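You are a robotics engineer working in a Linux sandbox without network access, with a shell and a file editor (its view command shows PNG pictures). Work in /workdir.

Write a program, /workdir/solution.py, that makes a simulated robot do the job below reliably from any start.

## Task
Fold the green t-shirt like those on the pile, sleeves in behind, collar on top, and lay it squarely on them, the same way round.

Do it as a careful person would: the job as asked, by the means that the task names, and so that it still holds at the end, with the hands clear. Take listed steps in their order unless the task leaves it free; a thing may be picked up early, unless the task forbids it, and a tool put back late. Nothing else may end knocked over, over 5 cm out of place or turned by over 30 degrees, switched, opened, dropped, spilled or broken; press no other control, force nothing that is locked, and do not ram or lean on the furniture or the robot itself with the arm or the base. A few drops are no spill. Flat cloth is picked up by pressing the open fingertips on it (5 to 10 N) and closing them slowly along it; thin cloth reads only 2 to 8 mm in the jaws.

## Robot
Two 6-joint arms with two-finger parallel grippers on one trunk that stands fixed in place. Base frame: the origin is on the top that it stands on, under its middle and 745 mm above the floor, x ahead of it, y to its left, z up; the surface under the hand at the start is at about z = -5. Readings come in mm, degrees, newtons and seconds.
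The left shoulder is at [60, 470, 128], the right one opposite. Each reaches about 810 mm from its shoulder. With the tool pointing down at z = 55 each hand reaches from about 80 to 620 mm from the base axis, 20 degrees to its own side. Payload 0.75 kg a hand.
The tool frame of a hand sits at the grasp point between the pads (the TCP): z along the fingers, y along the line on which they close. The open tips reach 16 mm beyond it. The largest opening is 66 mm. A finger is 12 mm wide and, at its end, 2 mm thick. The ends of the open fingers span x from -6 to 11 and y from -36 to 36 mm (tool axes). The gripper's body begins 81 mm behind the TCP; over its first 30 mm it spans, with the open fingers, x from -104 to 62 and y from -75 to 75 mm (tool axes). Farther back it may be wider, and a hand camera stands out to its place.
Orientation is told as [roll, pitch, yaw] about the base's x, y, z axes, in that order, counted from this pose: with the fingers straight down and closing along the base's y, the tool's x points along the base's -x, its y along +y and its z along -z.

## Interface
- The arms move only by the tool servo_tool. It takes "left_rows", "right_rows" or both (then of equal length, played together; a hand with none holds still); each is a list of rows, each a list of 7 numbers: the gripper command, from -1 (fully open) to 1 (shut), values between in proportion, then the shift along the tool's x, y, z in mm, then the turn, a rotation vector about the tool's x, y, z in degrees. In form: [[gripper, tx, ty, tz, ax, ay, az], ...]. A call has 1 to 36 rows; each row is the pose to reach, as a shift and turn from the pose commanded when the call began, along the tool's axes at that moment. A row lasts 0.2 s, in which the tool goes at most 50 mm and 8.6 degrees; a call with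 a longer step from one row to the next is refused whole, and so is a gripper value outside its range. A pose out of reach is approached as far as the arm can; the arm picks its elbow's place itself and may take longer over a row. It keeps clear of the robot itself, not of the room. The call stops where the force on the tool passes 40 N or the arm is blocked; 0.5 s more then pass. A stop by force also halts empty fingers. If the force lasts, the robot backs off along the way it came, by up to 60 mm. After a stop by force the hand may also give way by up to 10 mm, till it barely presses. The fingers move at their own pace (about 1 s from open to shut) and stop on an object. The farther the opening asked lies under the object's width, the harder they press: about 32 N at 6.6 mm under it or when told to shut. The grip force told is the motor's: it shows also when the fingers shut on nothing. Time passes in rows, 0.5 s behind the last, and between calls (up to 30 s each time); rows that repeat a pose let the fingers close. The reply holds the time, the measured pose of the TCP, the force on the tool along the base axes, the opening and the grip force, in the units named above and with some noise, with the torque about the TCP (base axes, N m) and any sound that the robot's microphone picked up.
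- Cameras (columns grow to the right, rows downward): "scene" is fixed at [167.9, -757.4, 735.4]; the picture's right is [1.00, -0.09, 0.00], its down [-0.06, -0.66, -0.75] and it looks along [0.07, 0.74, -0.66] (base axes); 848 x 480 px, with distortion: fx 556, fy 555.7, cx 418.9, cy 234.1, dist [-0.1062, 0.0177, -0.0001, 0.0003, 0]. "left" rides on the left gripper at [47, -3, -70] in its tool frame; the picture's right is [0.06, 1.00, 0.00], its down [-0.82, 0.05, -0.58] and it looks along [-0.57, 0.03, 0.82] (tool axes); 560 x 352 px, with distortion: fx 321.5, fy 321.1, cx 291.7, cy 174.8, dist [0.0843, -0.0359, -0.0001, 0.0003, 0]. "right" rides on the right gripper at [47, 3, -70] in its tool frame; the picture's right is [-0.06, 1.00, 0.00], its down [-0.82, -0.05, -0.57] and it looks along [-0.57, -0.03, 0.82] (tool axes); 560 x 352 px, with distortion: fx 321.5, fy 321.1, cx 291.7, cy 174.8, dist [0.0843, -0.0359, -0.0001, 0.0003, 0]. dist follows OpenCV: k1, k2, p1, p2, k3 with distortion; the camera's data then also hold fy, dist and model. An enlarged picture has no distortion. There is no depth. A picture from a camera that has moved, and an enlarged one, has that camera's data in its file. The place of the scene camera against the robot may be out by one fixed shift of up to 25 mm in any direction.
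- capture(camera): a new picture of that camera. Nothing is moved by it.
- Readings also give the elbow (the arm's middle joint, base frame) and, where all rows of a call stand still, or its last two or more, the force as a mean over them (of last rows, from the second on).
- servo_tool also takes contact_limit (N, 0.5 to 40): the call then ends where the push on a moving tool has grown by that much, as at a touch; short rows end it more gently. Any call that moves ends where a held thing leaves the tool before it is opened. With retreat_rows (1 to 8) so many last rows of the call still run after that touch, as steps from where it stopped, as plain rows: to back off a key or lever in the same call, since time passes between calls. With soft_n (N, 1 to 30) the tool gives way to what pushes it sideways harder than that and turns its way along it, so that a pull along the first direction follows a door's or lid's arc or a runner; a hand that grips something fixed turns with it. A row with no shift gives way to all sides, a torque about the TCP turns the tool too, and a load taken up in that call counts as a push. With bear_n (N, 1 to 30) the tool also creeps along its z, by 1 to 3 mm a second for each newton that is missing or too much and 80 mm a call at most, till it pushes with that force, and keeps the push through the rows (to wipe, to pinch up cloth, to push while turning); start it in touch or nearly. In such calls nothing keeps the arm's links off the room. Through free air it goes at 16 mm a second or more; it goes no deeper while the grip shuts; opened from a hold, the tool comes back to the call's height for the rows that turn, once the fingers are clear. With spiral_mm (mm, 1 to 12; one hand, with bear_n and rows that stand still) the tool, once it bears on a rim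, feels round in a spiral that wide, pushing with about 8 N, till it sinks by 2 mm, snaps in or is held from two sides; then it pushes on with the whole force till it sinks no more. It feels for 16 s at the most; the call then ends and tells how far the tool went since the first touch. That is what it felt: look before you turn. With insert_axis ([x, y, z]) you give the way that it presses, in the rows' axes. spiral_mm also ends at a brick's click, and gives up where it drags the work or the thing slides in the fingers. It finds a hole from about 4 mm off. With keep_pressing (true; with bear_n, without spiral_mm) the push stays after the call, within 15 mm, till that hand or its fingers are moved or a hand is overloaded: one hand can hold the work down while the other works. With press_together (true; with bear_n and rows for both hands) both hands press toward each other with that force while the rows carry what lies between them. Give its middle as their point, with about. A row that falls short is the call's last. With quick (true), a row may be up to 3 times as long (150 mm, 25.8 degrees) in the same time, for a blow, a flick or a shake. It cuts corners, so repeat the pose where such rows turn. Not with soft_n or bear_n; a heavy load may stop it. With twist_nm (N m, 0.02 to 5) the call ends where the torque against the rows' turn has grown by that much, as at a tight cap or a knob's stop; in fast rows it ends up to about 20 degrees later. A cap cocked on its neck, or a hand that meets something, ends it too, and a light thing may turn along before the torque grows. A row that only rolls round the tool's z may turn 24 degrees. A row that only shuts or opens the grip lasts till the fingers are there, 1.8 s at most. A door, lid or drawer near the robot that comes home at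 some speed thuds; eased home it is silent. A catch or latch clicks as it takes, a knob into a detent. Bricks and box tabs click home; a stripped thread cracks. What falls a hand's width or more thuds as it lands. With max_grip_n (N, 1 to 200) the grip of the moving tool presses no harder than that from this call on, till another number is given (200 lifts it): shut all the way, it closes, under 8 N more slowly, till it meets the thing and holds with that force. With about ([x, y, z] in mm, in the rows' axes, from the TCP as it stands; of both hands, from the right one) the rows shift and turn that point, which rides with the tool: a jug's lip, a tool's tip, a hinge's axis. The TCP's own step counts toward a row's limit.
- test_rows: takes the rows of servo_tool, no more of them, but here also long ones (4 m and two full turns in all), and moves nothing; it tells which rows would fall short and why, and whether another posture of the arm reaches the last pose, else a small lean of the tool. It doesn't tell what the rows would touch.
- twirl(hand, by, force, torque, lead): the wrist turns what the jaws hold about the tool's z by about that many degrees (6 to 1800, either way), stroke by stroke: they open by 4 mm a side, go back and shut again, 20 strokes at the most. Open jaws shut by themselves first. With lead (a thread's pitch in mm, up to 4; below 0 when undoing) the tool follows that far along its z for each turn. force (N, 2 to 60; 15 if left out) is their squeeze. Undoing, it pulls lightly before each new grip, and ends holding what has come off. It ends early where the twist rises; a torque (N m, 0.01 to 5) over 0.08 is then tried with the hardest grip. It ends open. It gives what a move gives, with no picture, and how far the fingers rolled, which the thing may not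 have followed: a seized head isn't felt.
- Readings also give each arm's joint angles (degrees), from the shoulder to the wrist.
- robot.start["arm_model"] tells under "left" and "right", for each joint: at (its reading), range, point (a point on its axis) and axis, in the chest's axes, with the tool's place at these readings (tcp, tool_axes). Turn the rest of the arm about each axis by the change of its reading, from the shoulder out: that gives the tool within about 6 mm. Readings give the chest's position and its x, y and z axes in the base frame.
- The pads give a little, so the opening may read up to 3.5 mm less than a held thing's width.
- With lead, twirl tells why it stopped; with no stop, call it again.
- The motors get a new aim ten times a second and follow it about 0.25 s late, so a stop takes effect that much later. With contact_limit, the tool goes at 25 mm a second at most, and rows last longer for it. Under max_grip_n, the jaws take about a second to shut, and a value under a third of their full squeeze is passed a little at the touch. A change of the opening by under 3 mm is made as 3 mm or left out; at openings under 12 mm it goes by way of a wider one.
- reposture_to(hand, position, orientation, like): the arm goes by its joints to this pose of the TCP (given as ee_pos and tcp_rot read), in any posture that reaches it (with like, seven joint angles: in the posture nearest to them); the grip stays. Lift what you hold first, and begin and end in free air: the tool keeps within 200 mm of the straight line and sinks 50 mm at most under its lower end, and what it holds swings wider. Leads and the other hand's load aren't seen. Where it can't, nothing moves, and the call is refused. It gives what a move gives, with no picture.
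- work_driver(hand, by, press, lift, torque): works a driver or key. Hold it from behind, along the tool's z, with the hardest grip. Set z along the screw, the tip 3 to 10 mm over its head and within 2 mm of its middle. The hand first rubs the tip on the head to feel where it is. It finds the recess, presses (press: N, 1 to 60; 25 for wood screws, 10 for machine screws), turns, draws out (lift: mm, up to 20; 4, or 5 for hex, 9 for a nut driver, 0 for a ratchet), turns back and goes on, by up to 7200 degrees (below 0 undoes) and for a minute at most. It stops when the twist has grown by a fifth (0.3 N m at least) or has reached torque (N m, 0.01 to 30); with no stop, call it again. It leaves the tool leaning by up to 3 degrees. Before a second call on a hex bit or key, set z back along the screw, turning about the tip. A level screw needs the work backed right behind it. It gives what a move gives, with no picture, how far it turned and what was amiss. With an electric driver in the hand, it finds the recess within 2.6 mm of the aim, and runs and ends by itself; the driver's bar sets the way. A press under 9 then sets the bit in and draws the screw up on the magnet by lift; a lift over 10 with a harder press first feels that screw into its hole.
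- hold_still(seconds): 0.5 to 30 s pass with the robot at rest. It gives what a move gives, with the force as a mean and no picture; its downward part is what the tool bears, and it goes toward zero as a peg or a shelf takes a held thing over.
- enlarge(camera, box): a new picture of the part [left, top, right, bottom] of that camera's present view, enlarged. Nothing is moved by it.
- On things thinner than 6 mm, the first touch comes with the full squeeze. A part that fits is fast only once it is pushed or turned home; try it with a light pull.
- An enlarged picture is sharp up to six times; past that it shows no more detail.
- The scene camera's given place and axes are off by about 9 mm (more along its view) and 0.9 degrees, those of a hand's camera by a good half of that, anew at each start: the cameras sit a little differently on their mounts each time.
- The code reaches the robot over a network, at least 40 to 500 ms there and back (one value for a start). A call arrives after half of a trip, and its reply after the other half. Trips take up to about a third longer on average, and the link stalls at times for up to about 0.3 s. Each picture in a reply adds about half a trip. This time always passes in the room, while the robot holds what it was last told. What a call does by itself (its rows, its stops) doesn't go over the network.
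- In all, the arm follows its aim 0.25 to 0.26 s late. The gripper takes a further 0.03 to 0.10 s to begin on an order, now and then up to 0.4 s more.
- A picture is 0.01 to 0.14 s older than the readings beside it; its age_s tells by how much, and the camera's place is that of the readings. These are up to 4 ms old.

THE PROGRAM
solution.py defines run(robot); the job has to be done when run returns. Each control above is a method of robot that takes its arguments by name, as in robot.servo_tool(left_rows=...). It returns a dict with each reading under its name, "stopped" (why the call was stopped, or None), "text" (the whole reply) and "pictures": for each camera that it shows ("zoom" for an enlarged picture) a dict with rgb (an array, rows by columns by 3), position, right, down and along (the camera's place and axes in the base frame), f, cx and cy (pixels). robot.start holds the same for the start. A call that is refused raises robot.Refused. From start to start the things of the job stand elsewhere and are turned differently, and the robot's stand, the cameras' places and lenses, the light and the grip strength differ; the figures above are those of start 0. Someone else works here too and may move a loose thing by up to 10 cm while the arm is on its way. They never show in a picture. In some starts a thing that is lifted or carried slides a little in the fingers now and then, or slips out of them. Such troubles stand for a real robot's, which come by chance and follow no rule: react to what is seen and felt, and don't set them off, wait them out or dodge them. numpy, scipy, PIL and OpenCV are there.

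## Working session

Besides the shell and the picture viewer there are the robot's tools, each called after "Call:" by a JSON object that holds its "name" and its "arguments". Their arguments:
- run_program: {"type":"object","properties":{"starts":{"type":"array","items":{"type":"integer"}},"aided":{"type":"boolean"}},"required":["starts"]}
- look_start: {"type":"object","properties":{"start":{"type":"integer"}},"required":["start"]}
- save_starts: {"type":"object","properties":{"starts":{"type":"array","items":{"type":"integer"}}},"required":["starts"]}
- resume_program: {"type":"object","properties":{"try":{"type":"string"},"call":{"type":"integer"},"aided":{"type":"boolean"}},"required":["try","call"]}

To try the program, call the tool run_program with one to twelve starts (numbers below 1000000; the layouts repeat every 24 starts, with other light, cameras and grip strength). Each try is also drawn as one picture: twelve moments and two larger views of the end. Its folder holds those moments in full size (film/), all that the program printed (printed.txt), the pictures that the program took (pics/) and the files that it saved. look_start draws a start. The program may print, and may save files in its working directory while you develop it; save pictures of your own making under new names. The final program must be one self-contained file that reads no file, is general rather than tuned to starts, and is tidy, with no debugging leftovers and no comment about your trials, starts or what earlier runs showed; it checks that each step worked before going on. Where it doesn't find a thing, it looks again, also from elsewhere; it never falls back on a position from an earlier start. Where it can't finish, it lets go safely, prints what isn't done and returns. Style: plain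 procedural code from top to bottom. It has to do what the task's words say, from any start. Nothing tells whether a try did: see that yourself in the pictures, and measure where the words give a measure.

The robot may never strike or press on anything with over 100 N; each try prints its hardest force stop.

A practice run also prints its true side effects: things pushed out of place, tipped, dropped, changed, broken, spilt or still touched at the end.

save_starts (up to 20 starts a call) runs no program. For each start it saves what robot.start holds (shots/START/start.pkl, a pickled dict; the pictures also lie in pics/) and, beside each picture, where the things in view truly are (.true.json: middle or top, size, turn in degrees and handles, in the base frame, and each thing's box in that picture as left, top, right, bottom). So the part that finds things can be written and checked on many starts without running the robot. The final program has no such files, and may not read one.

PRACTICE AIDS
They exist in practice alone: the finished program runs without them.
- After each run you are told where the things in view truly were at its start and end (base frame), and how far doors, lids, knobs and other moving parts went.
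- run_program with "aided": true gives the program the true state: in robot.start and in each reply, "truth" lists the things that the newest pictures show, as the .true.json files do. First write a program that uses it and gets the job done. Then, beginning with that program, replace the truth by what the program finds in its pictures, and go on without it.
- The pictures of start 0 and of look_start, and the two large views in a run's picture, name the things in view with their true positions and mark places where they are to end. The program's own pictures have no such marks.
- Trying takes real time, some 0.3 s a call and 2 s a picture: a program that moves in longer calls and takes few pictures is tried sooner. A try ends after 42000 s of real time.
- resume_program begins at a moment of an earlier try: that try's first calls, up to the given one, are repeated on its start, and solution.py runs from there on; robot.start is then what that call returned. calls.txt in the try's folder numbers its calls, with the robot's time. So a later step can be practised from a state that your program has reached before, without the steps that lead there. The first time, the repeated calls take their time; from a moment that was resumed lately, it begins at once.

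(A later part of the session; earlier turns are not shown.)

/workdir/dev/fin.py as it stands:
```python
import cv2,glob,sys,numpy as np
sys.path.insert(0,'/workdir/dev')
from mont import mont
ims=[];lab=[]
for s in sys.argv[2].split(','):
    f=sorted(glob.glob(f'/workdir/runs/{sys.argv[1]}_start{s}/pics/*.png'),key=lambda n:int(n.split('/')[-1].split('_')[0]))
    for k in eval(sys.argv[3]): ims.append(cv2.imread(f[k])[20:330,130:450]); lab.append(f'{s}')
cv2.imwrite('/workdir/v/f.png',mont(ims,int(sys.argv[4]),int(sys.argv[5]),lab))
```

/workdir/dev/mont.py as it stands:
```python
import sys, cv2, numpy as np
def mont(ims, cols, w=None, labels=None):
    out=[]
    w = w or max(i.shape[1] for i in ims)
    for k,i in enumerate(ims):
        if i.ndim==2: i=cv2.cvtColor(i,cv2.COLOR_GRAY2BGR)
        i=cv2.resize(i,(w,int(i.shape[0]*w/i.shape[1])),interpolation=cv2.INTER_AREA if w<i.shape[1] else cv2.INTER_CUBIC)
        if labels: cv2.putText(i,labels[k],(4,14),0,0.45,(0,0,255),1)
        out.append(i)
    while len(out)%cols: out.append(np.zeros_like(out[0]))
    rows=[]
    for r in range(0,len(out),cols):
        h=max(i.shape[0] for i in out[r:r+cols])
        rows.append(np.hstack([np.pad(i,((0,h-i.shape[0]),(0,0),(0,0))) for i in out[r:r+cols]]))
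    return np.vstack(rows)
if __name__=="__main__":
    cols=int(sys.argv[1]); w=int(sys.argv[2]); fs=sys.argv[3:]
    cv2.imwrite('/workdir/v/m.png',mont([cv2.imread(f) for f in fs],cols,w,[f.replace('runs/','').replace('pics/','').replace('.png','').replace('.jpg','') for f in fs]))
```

```bash
cd /workdir; python3 - <<'EOF'
import numpy as np
R={252:((-48,216),(-138,164),(-57,216),129),253:((117,-257),(206,-295),(126,-259),-108),254:((209,-201),(311,-235),(215,-211),-98),255:((95,-215),(200,-180),(102,-215),-69),256:((34,-189),(129,-153),(37,-198),-68),257:((181,-155),(292,-178),(189,-168),-97),258:((193,-168),(306,-160),(198,-172),-79),259:((63,-226),(168,-204),(61,-235),-70),260:((-23,-207),(84,-183),(-15,-210),-76),261:((137,-155),(267,-153),(149,-157),-95),262:((74,-252),(180,-248),(76,-252),-95),263:((-43,-238),(50,-201),(-43,-234),-65)}
for s,(m,n,p,a) in R.items():
    a=np.radians(a+90); M=np.array([[np.cos(a),np.sin(a)],[-np.sin(a),np.cos(a)]])
    print(s,'middle',(M@np.subtract(m,p)).round(),'neck',(M@np.subtract(n,p)).round())
EOF
python3 dev/fin.py 055 252,253,254,255,256,257,258,259,260,261,262,263 "(-5,)" 4 380
```

```text
252 middle [-7.  6.] neck [ 96. -11.]
253 middle [-9. -1.] neck [ 87. -10.]
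254 middle [-7.  9.] neck [ 98. -10.]
255 middle [-7.  3.] neck [104.  -2.]
256 middle [1. 9.] neck [102.   7.]
257 middle [-10.  12.] neck [103.   3.]
258 middle [-4.  5.] neck [108.  -9.]
259 middle [5. 8.] neck [111.  -7.]
260 middle [-7.  5.] neck [103.   2.]
261 middle [-12.   1.] neck [117.  14.]
262 middle [-2. -0.] neck [103.  13.]
263 middle [-2. -4.] neck [98. -9.]
```

View /workdir/v/f.png

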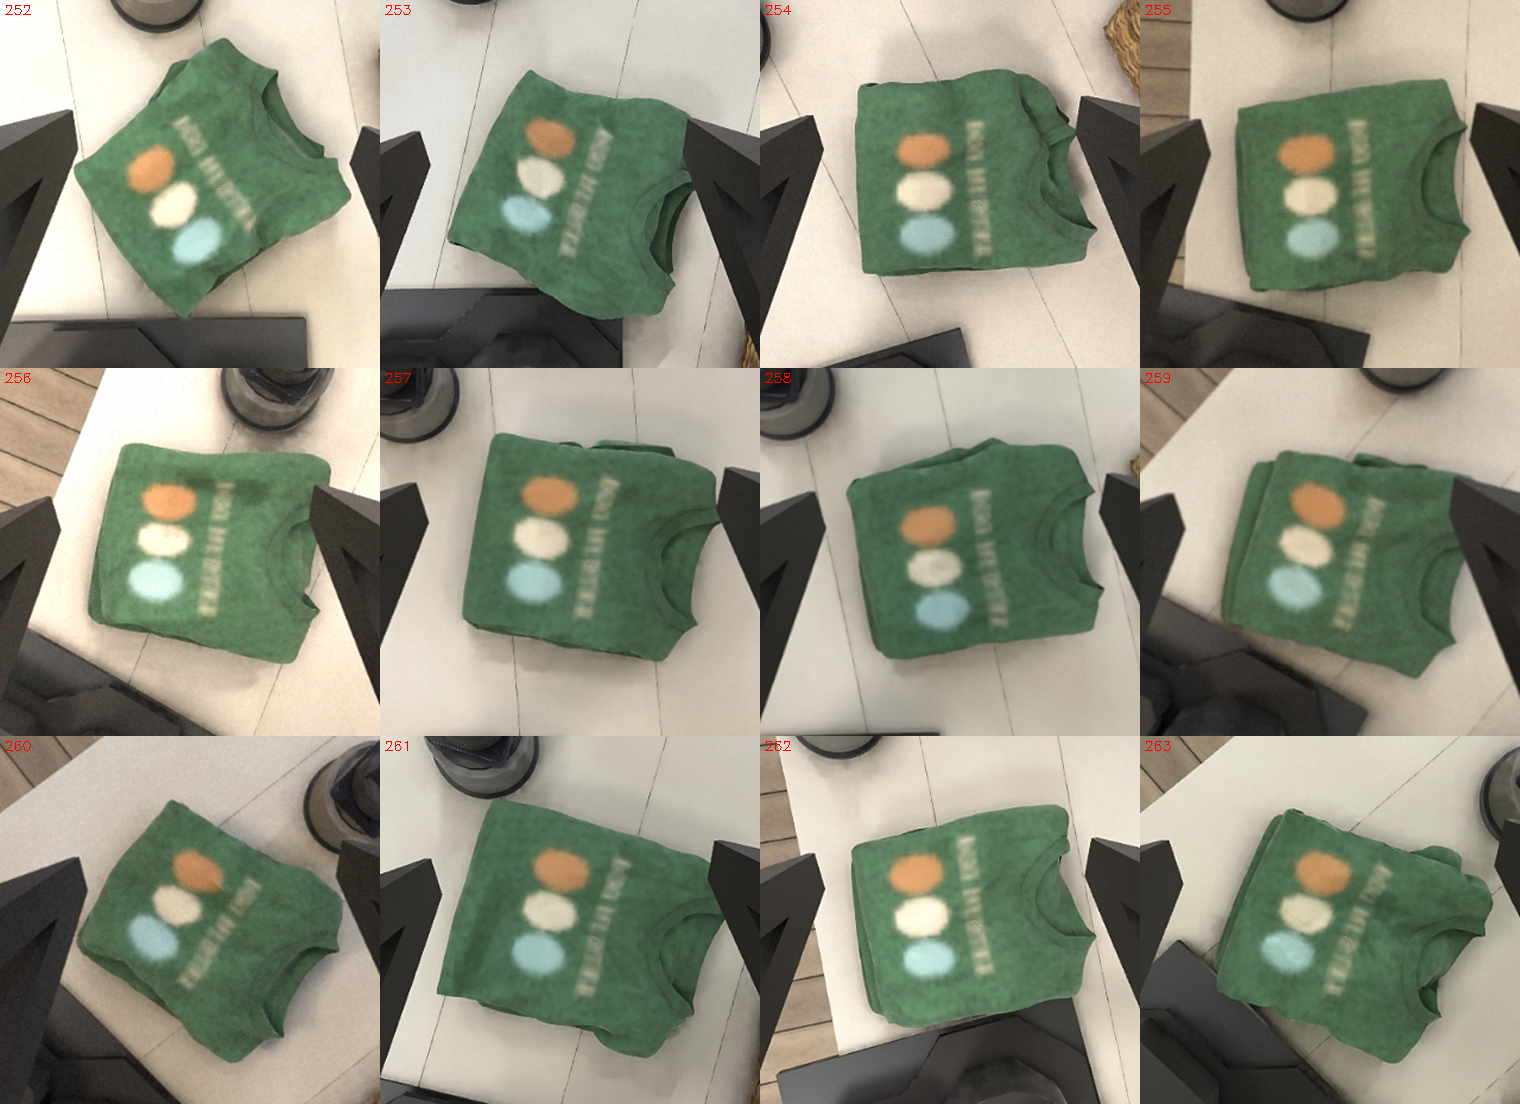

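```bash
cd /workdir; python3 dev/fin.py 055 253,254,261 "(-9,-8,-6,-3,-2)" 5 320; python3 - <<'EOF'
import cv2,sys,glob
sys.path.insert(0,'/workdir/dev')
from mont import mont
ims=[];lab=[]
for s in (253,254,261,252):
    im=cv2.imread(f'/workdir/runs/055_start{s}/film.png'); ims.append(im[610:990,:640]); lab.append(str(s))
cv2.imwrite('/workdir/v/m.png',mont(ims,2,780,lab))
EOF
```

```text
(no output)
```

View /workdir/v/f.png

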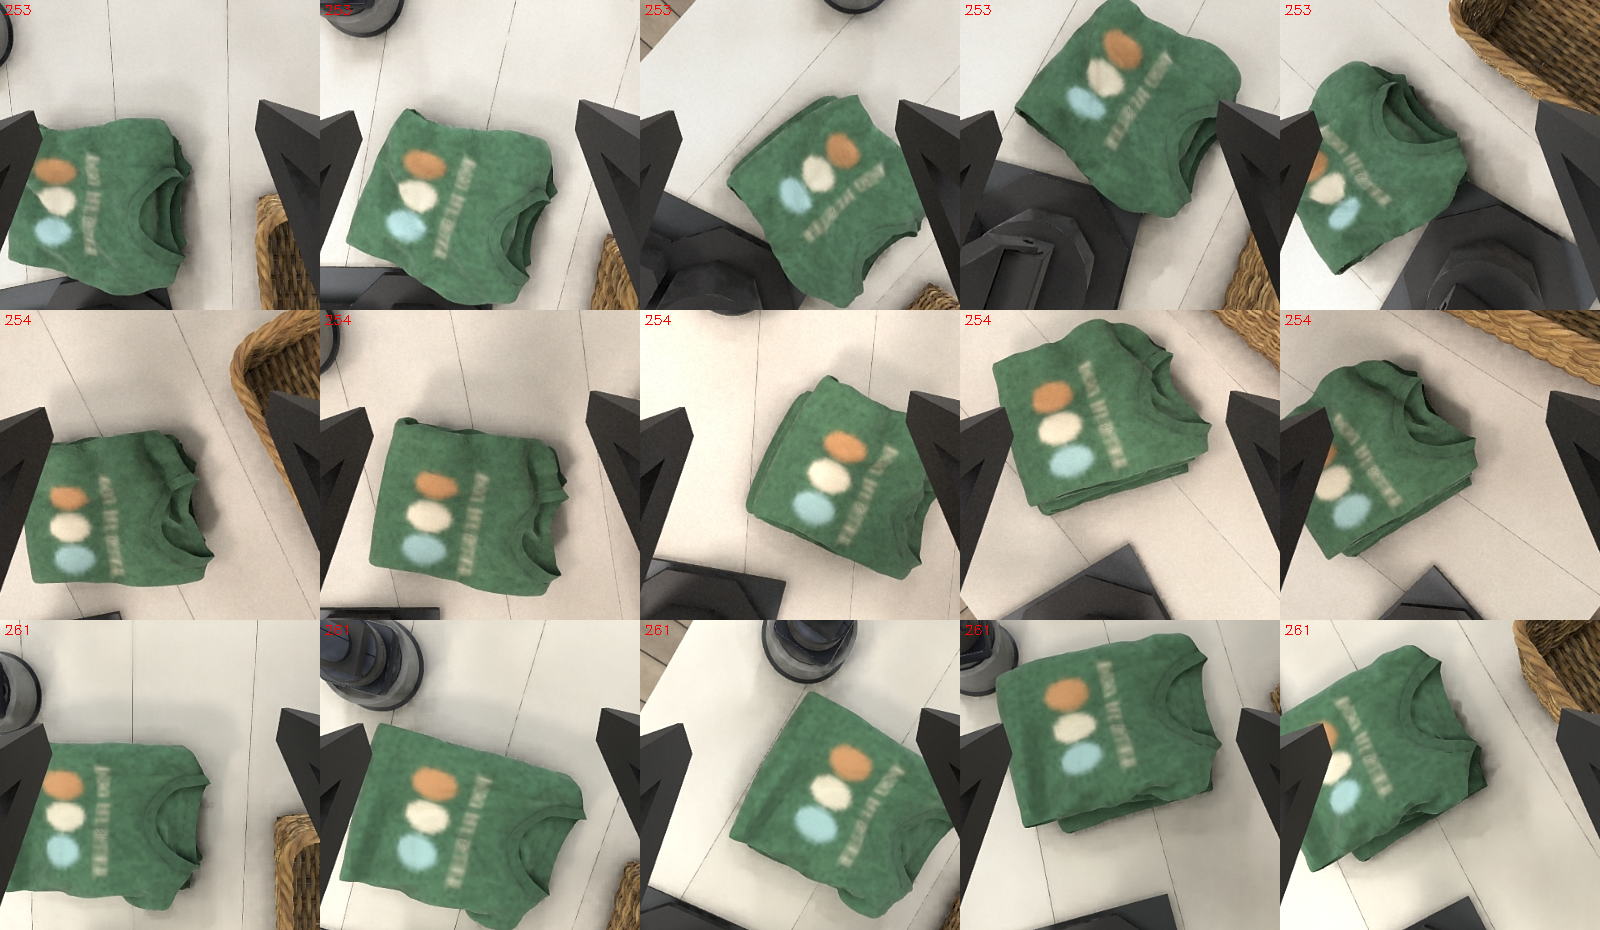

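View /workdir/v/m.png

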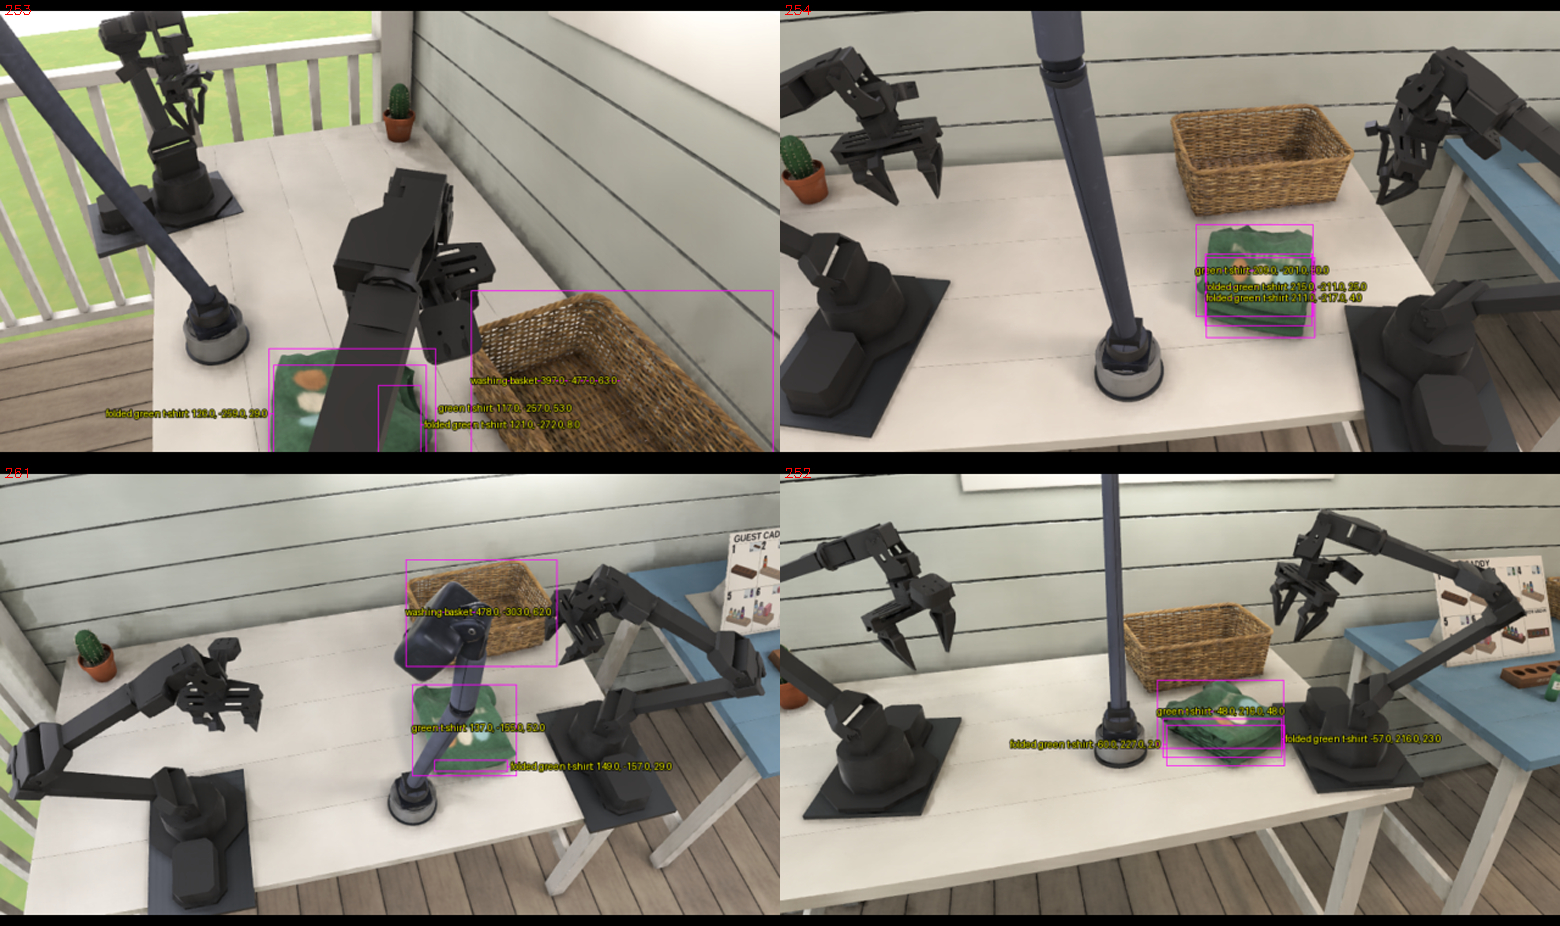

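```bash
cd /workdir; cat > dev/steps.py <<'EOF'
import cv2,glob,sys,json,numpy as np
sys.path.insert(0,'/workdir/dev')
from mont import mont
def groups(run,s):
    f=sorted(glob.glob(f'/workdir/runs/{run}_start{s}/pics/*.png'),key=lambda n:int(n.split('/')[-1].split('_')[0]))
    t=[float(l.split()[1]) for l in open(f'/workdir/runs/{run}_start{s}/calls.txt') if 'capture' in l]
    f=f[-len(t):]; G=[[]]
    for i,n in enumerate(f):
        if i and t[i]-t[i-1]>15: G.append([])
        G[-1].append(n)
    return G
if __name__=='__main__':
    G=groups('055',261); print(len(G),[len(g) for g in G])
    ims=[];lab=[]
    for k in (26,27,28,29,30,33,34,40,41,42,56,58): ims.append(cv2.imread(G[k][-1])); lab.append(f'261 g{k}')
    for k in (20,24,len(G)-4,len(G)-3): ims.append(cv2.imread(G[k][0])); lab.append(f'261 pile g{k}')
    G=groups('055',262); print(len(G),[len(g) for g in G])
    for k,j in ((7,-1),(8,-1),(8,-2),(9,-1)): ims.append(cv2.imread(G[k][j])); lab.append(f'262 g{k}')
    cv2.imwrite('/workdir/v/m.png',mont(ims,4,390,lab))
EOF
python3 dev/steps.py
```

```text
112 [39, 5, 5, 6, 7, 7, 7, 6, 7, 5, 5, 6, 5, 7, 7, 7, 6, 7, 6, 6, 5, 9, 23, 5, 5, 6, 7, 7, 7, 7, 6, 6, 6, 6, 6, 6, 6, 6, 5, 6, 6, 6, 6, 6, 6, 6, 7, 6, 5, 6, 6, 6, 5, 7, 6, 6, 7, 7, 6, 6, 6, 6, 6, 7, 6, 6, 6, 6, 5, 6, 5, 6, 6, 5, 5, 7, 6, 5, 5, 5, 10, 8, 10, 8, 10, 9, 9, 10, 7, 6, 6, 9, 7, 7, 6, 5, 8, 9, 7, 10, 9, 8, 9, 6, 7, 10, 10, 6, 5, 8, 9, 9]
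17 [43, 5, 9, 8, 9, 6, 5, 8, 5, 9, 9, 9, 7, 5, 8, 9, 9]
```

View /workdir/v/m.png

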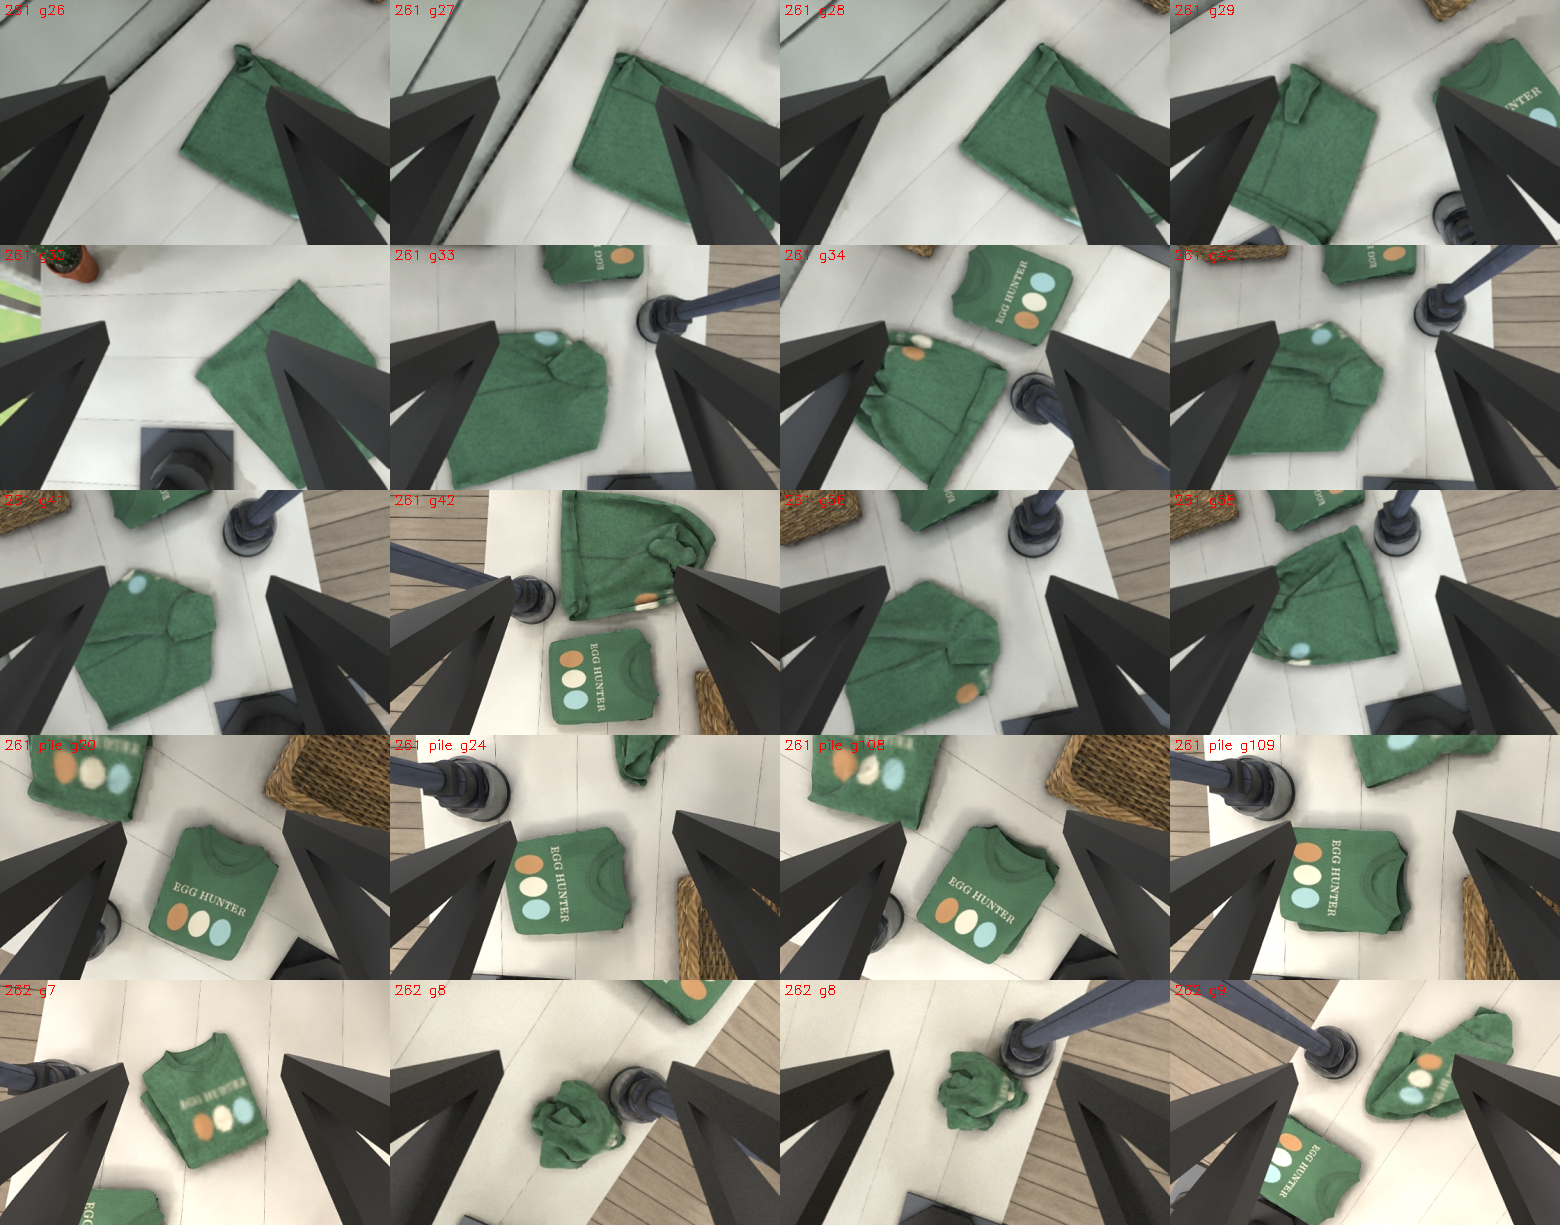

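```bash
cd /workdir && cmp solution.py dev/final_055.py && echo same && python3 -m py_compile solution.py && wc -l solution.py && echo "--- file access / truth / debugging:" && grep -nE "open\(|pickle|imwrite|imread|np\.load|np\.save|\"truth\"|'truth'" solution.py; echo "--- imports:"; grep -nE "^(import|from) " solution.py; ls runs | tail -3
```

```text
same
1792 solution.py
--- file access / truth / debugging:
--- imports:
5:import itertools
7:import cv2
8:import numpy as np
9:from scipy import ndimage
10:from scipy.optimize import least_squares
11:from scipy.spatial import cKDTree
12:from scipy.spatial.transform import Rotation
055_start261
055_start262
055_start263
```

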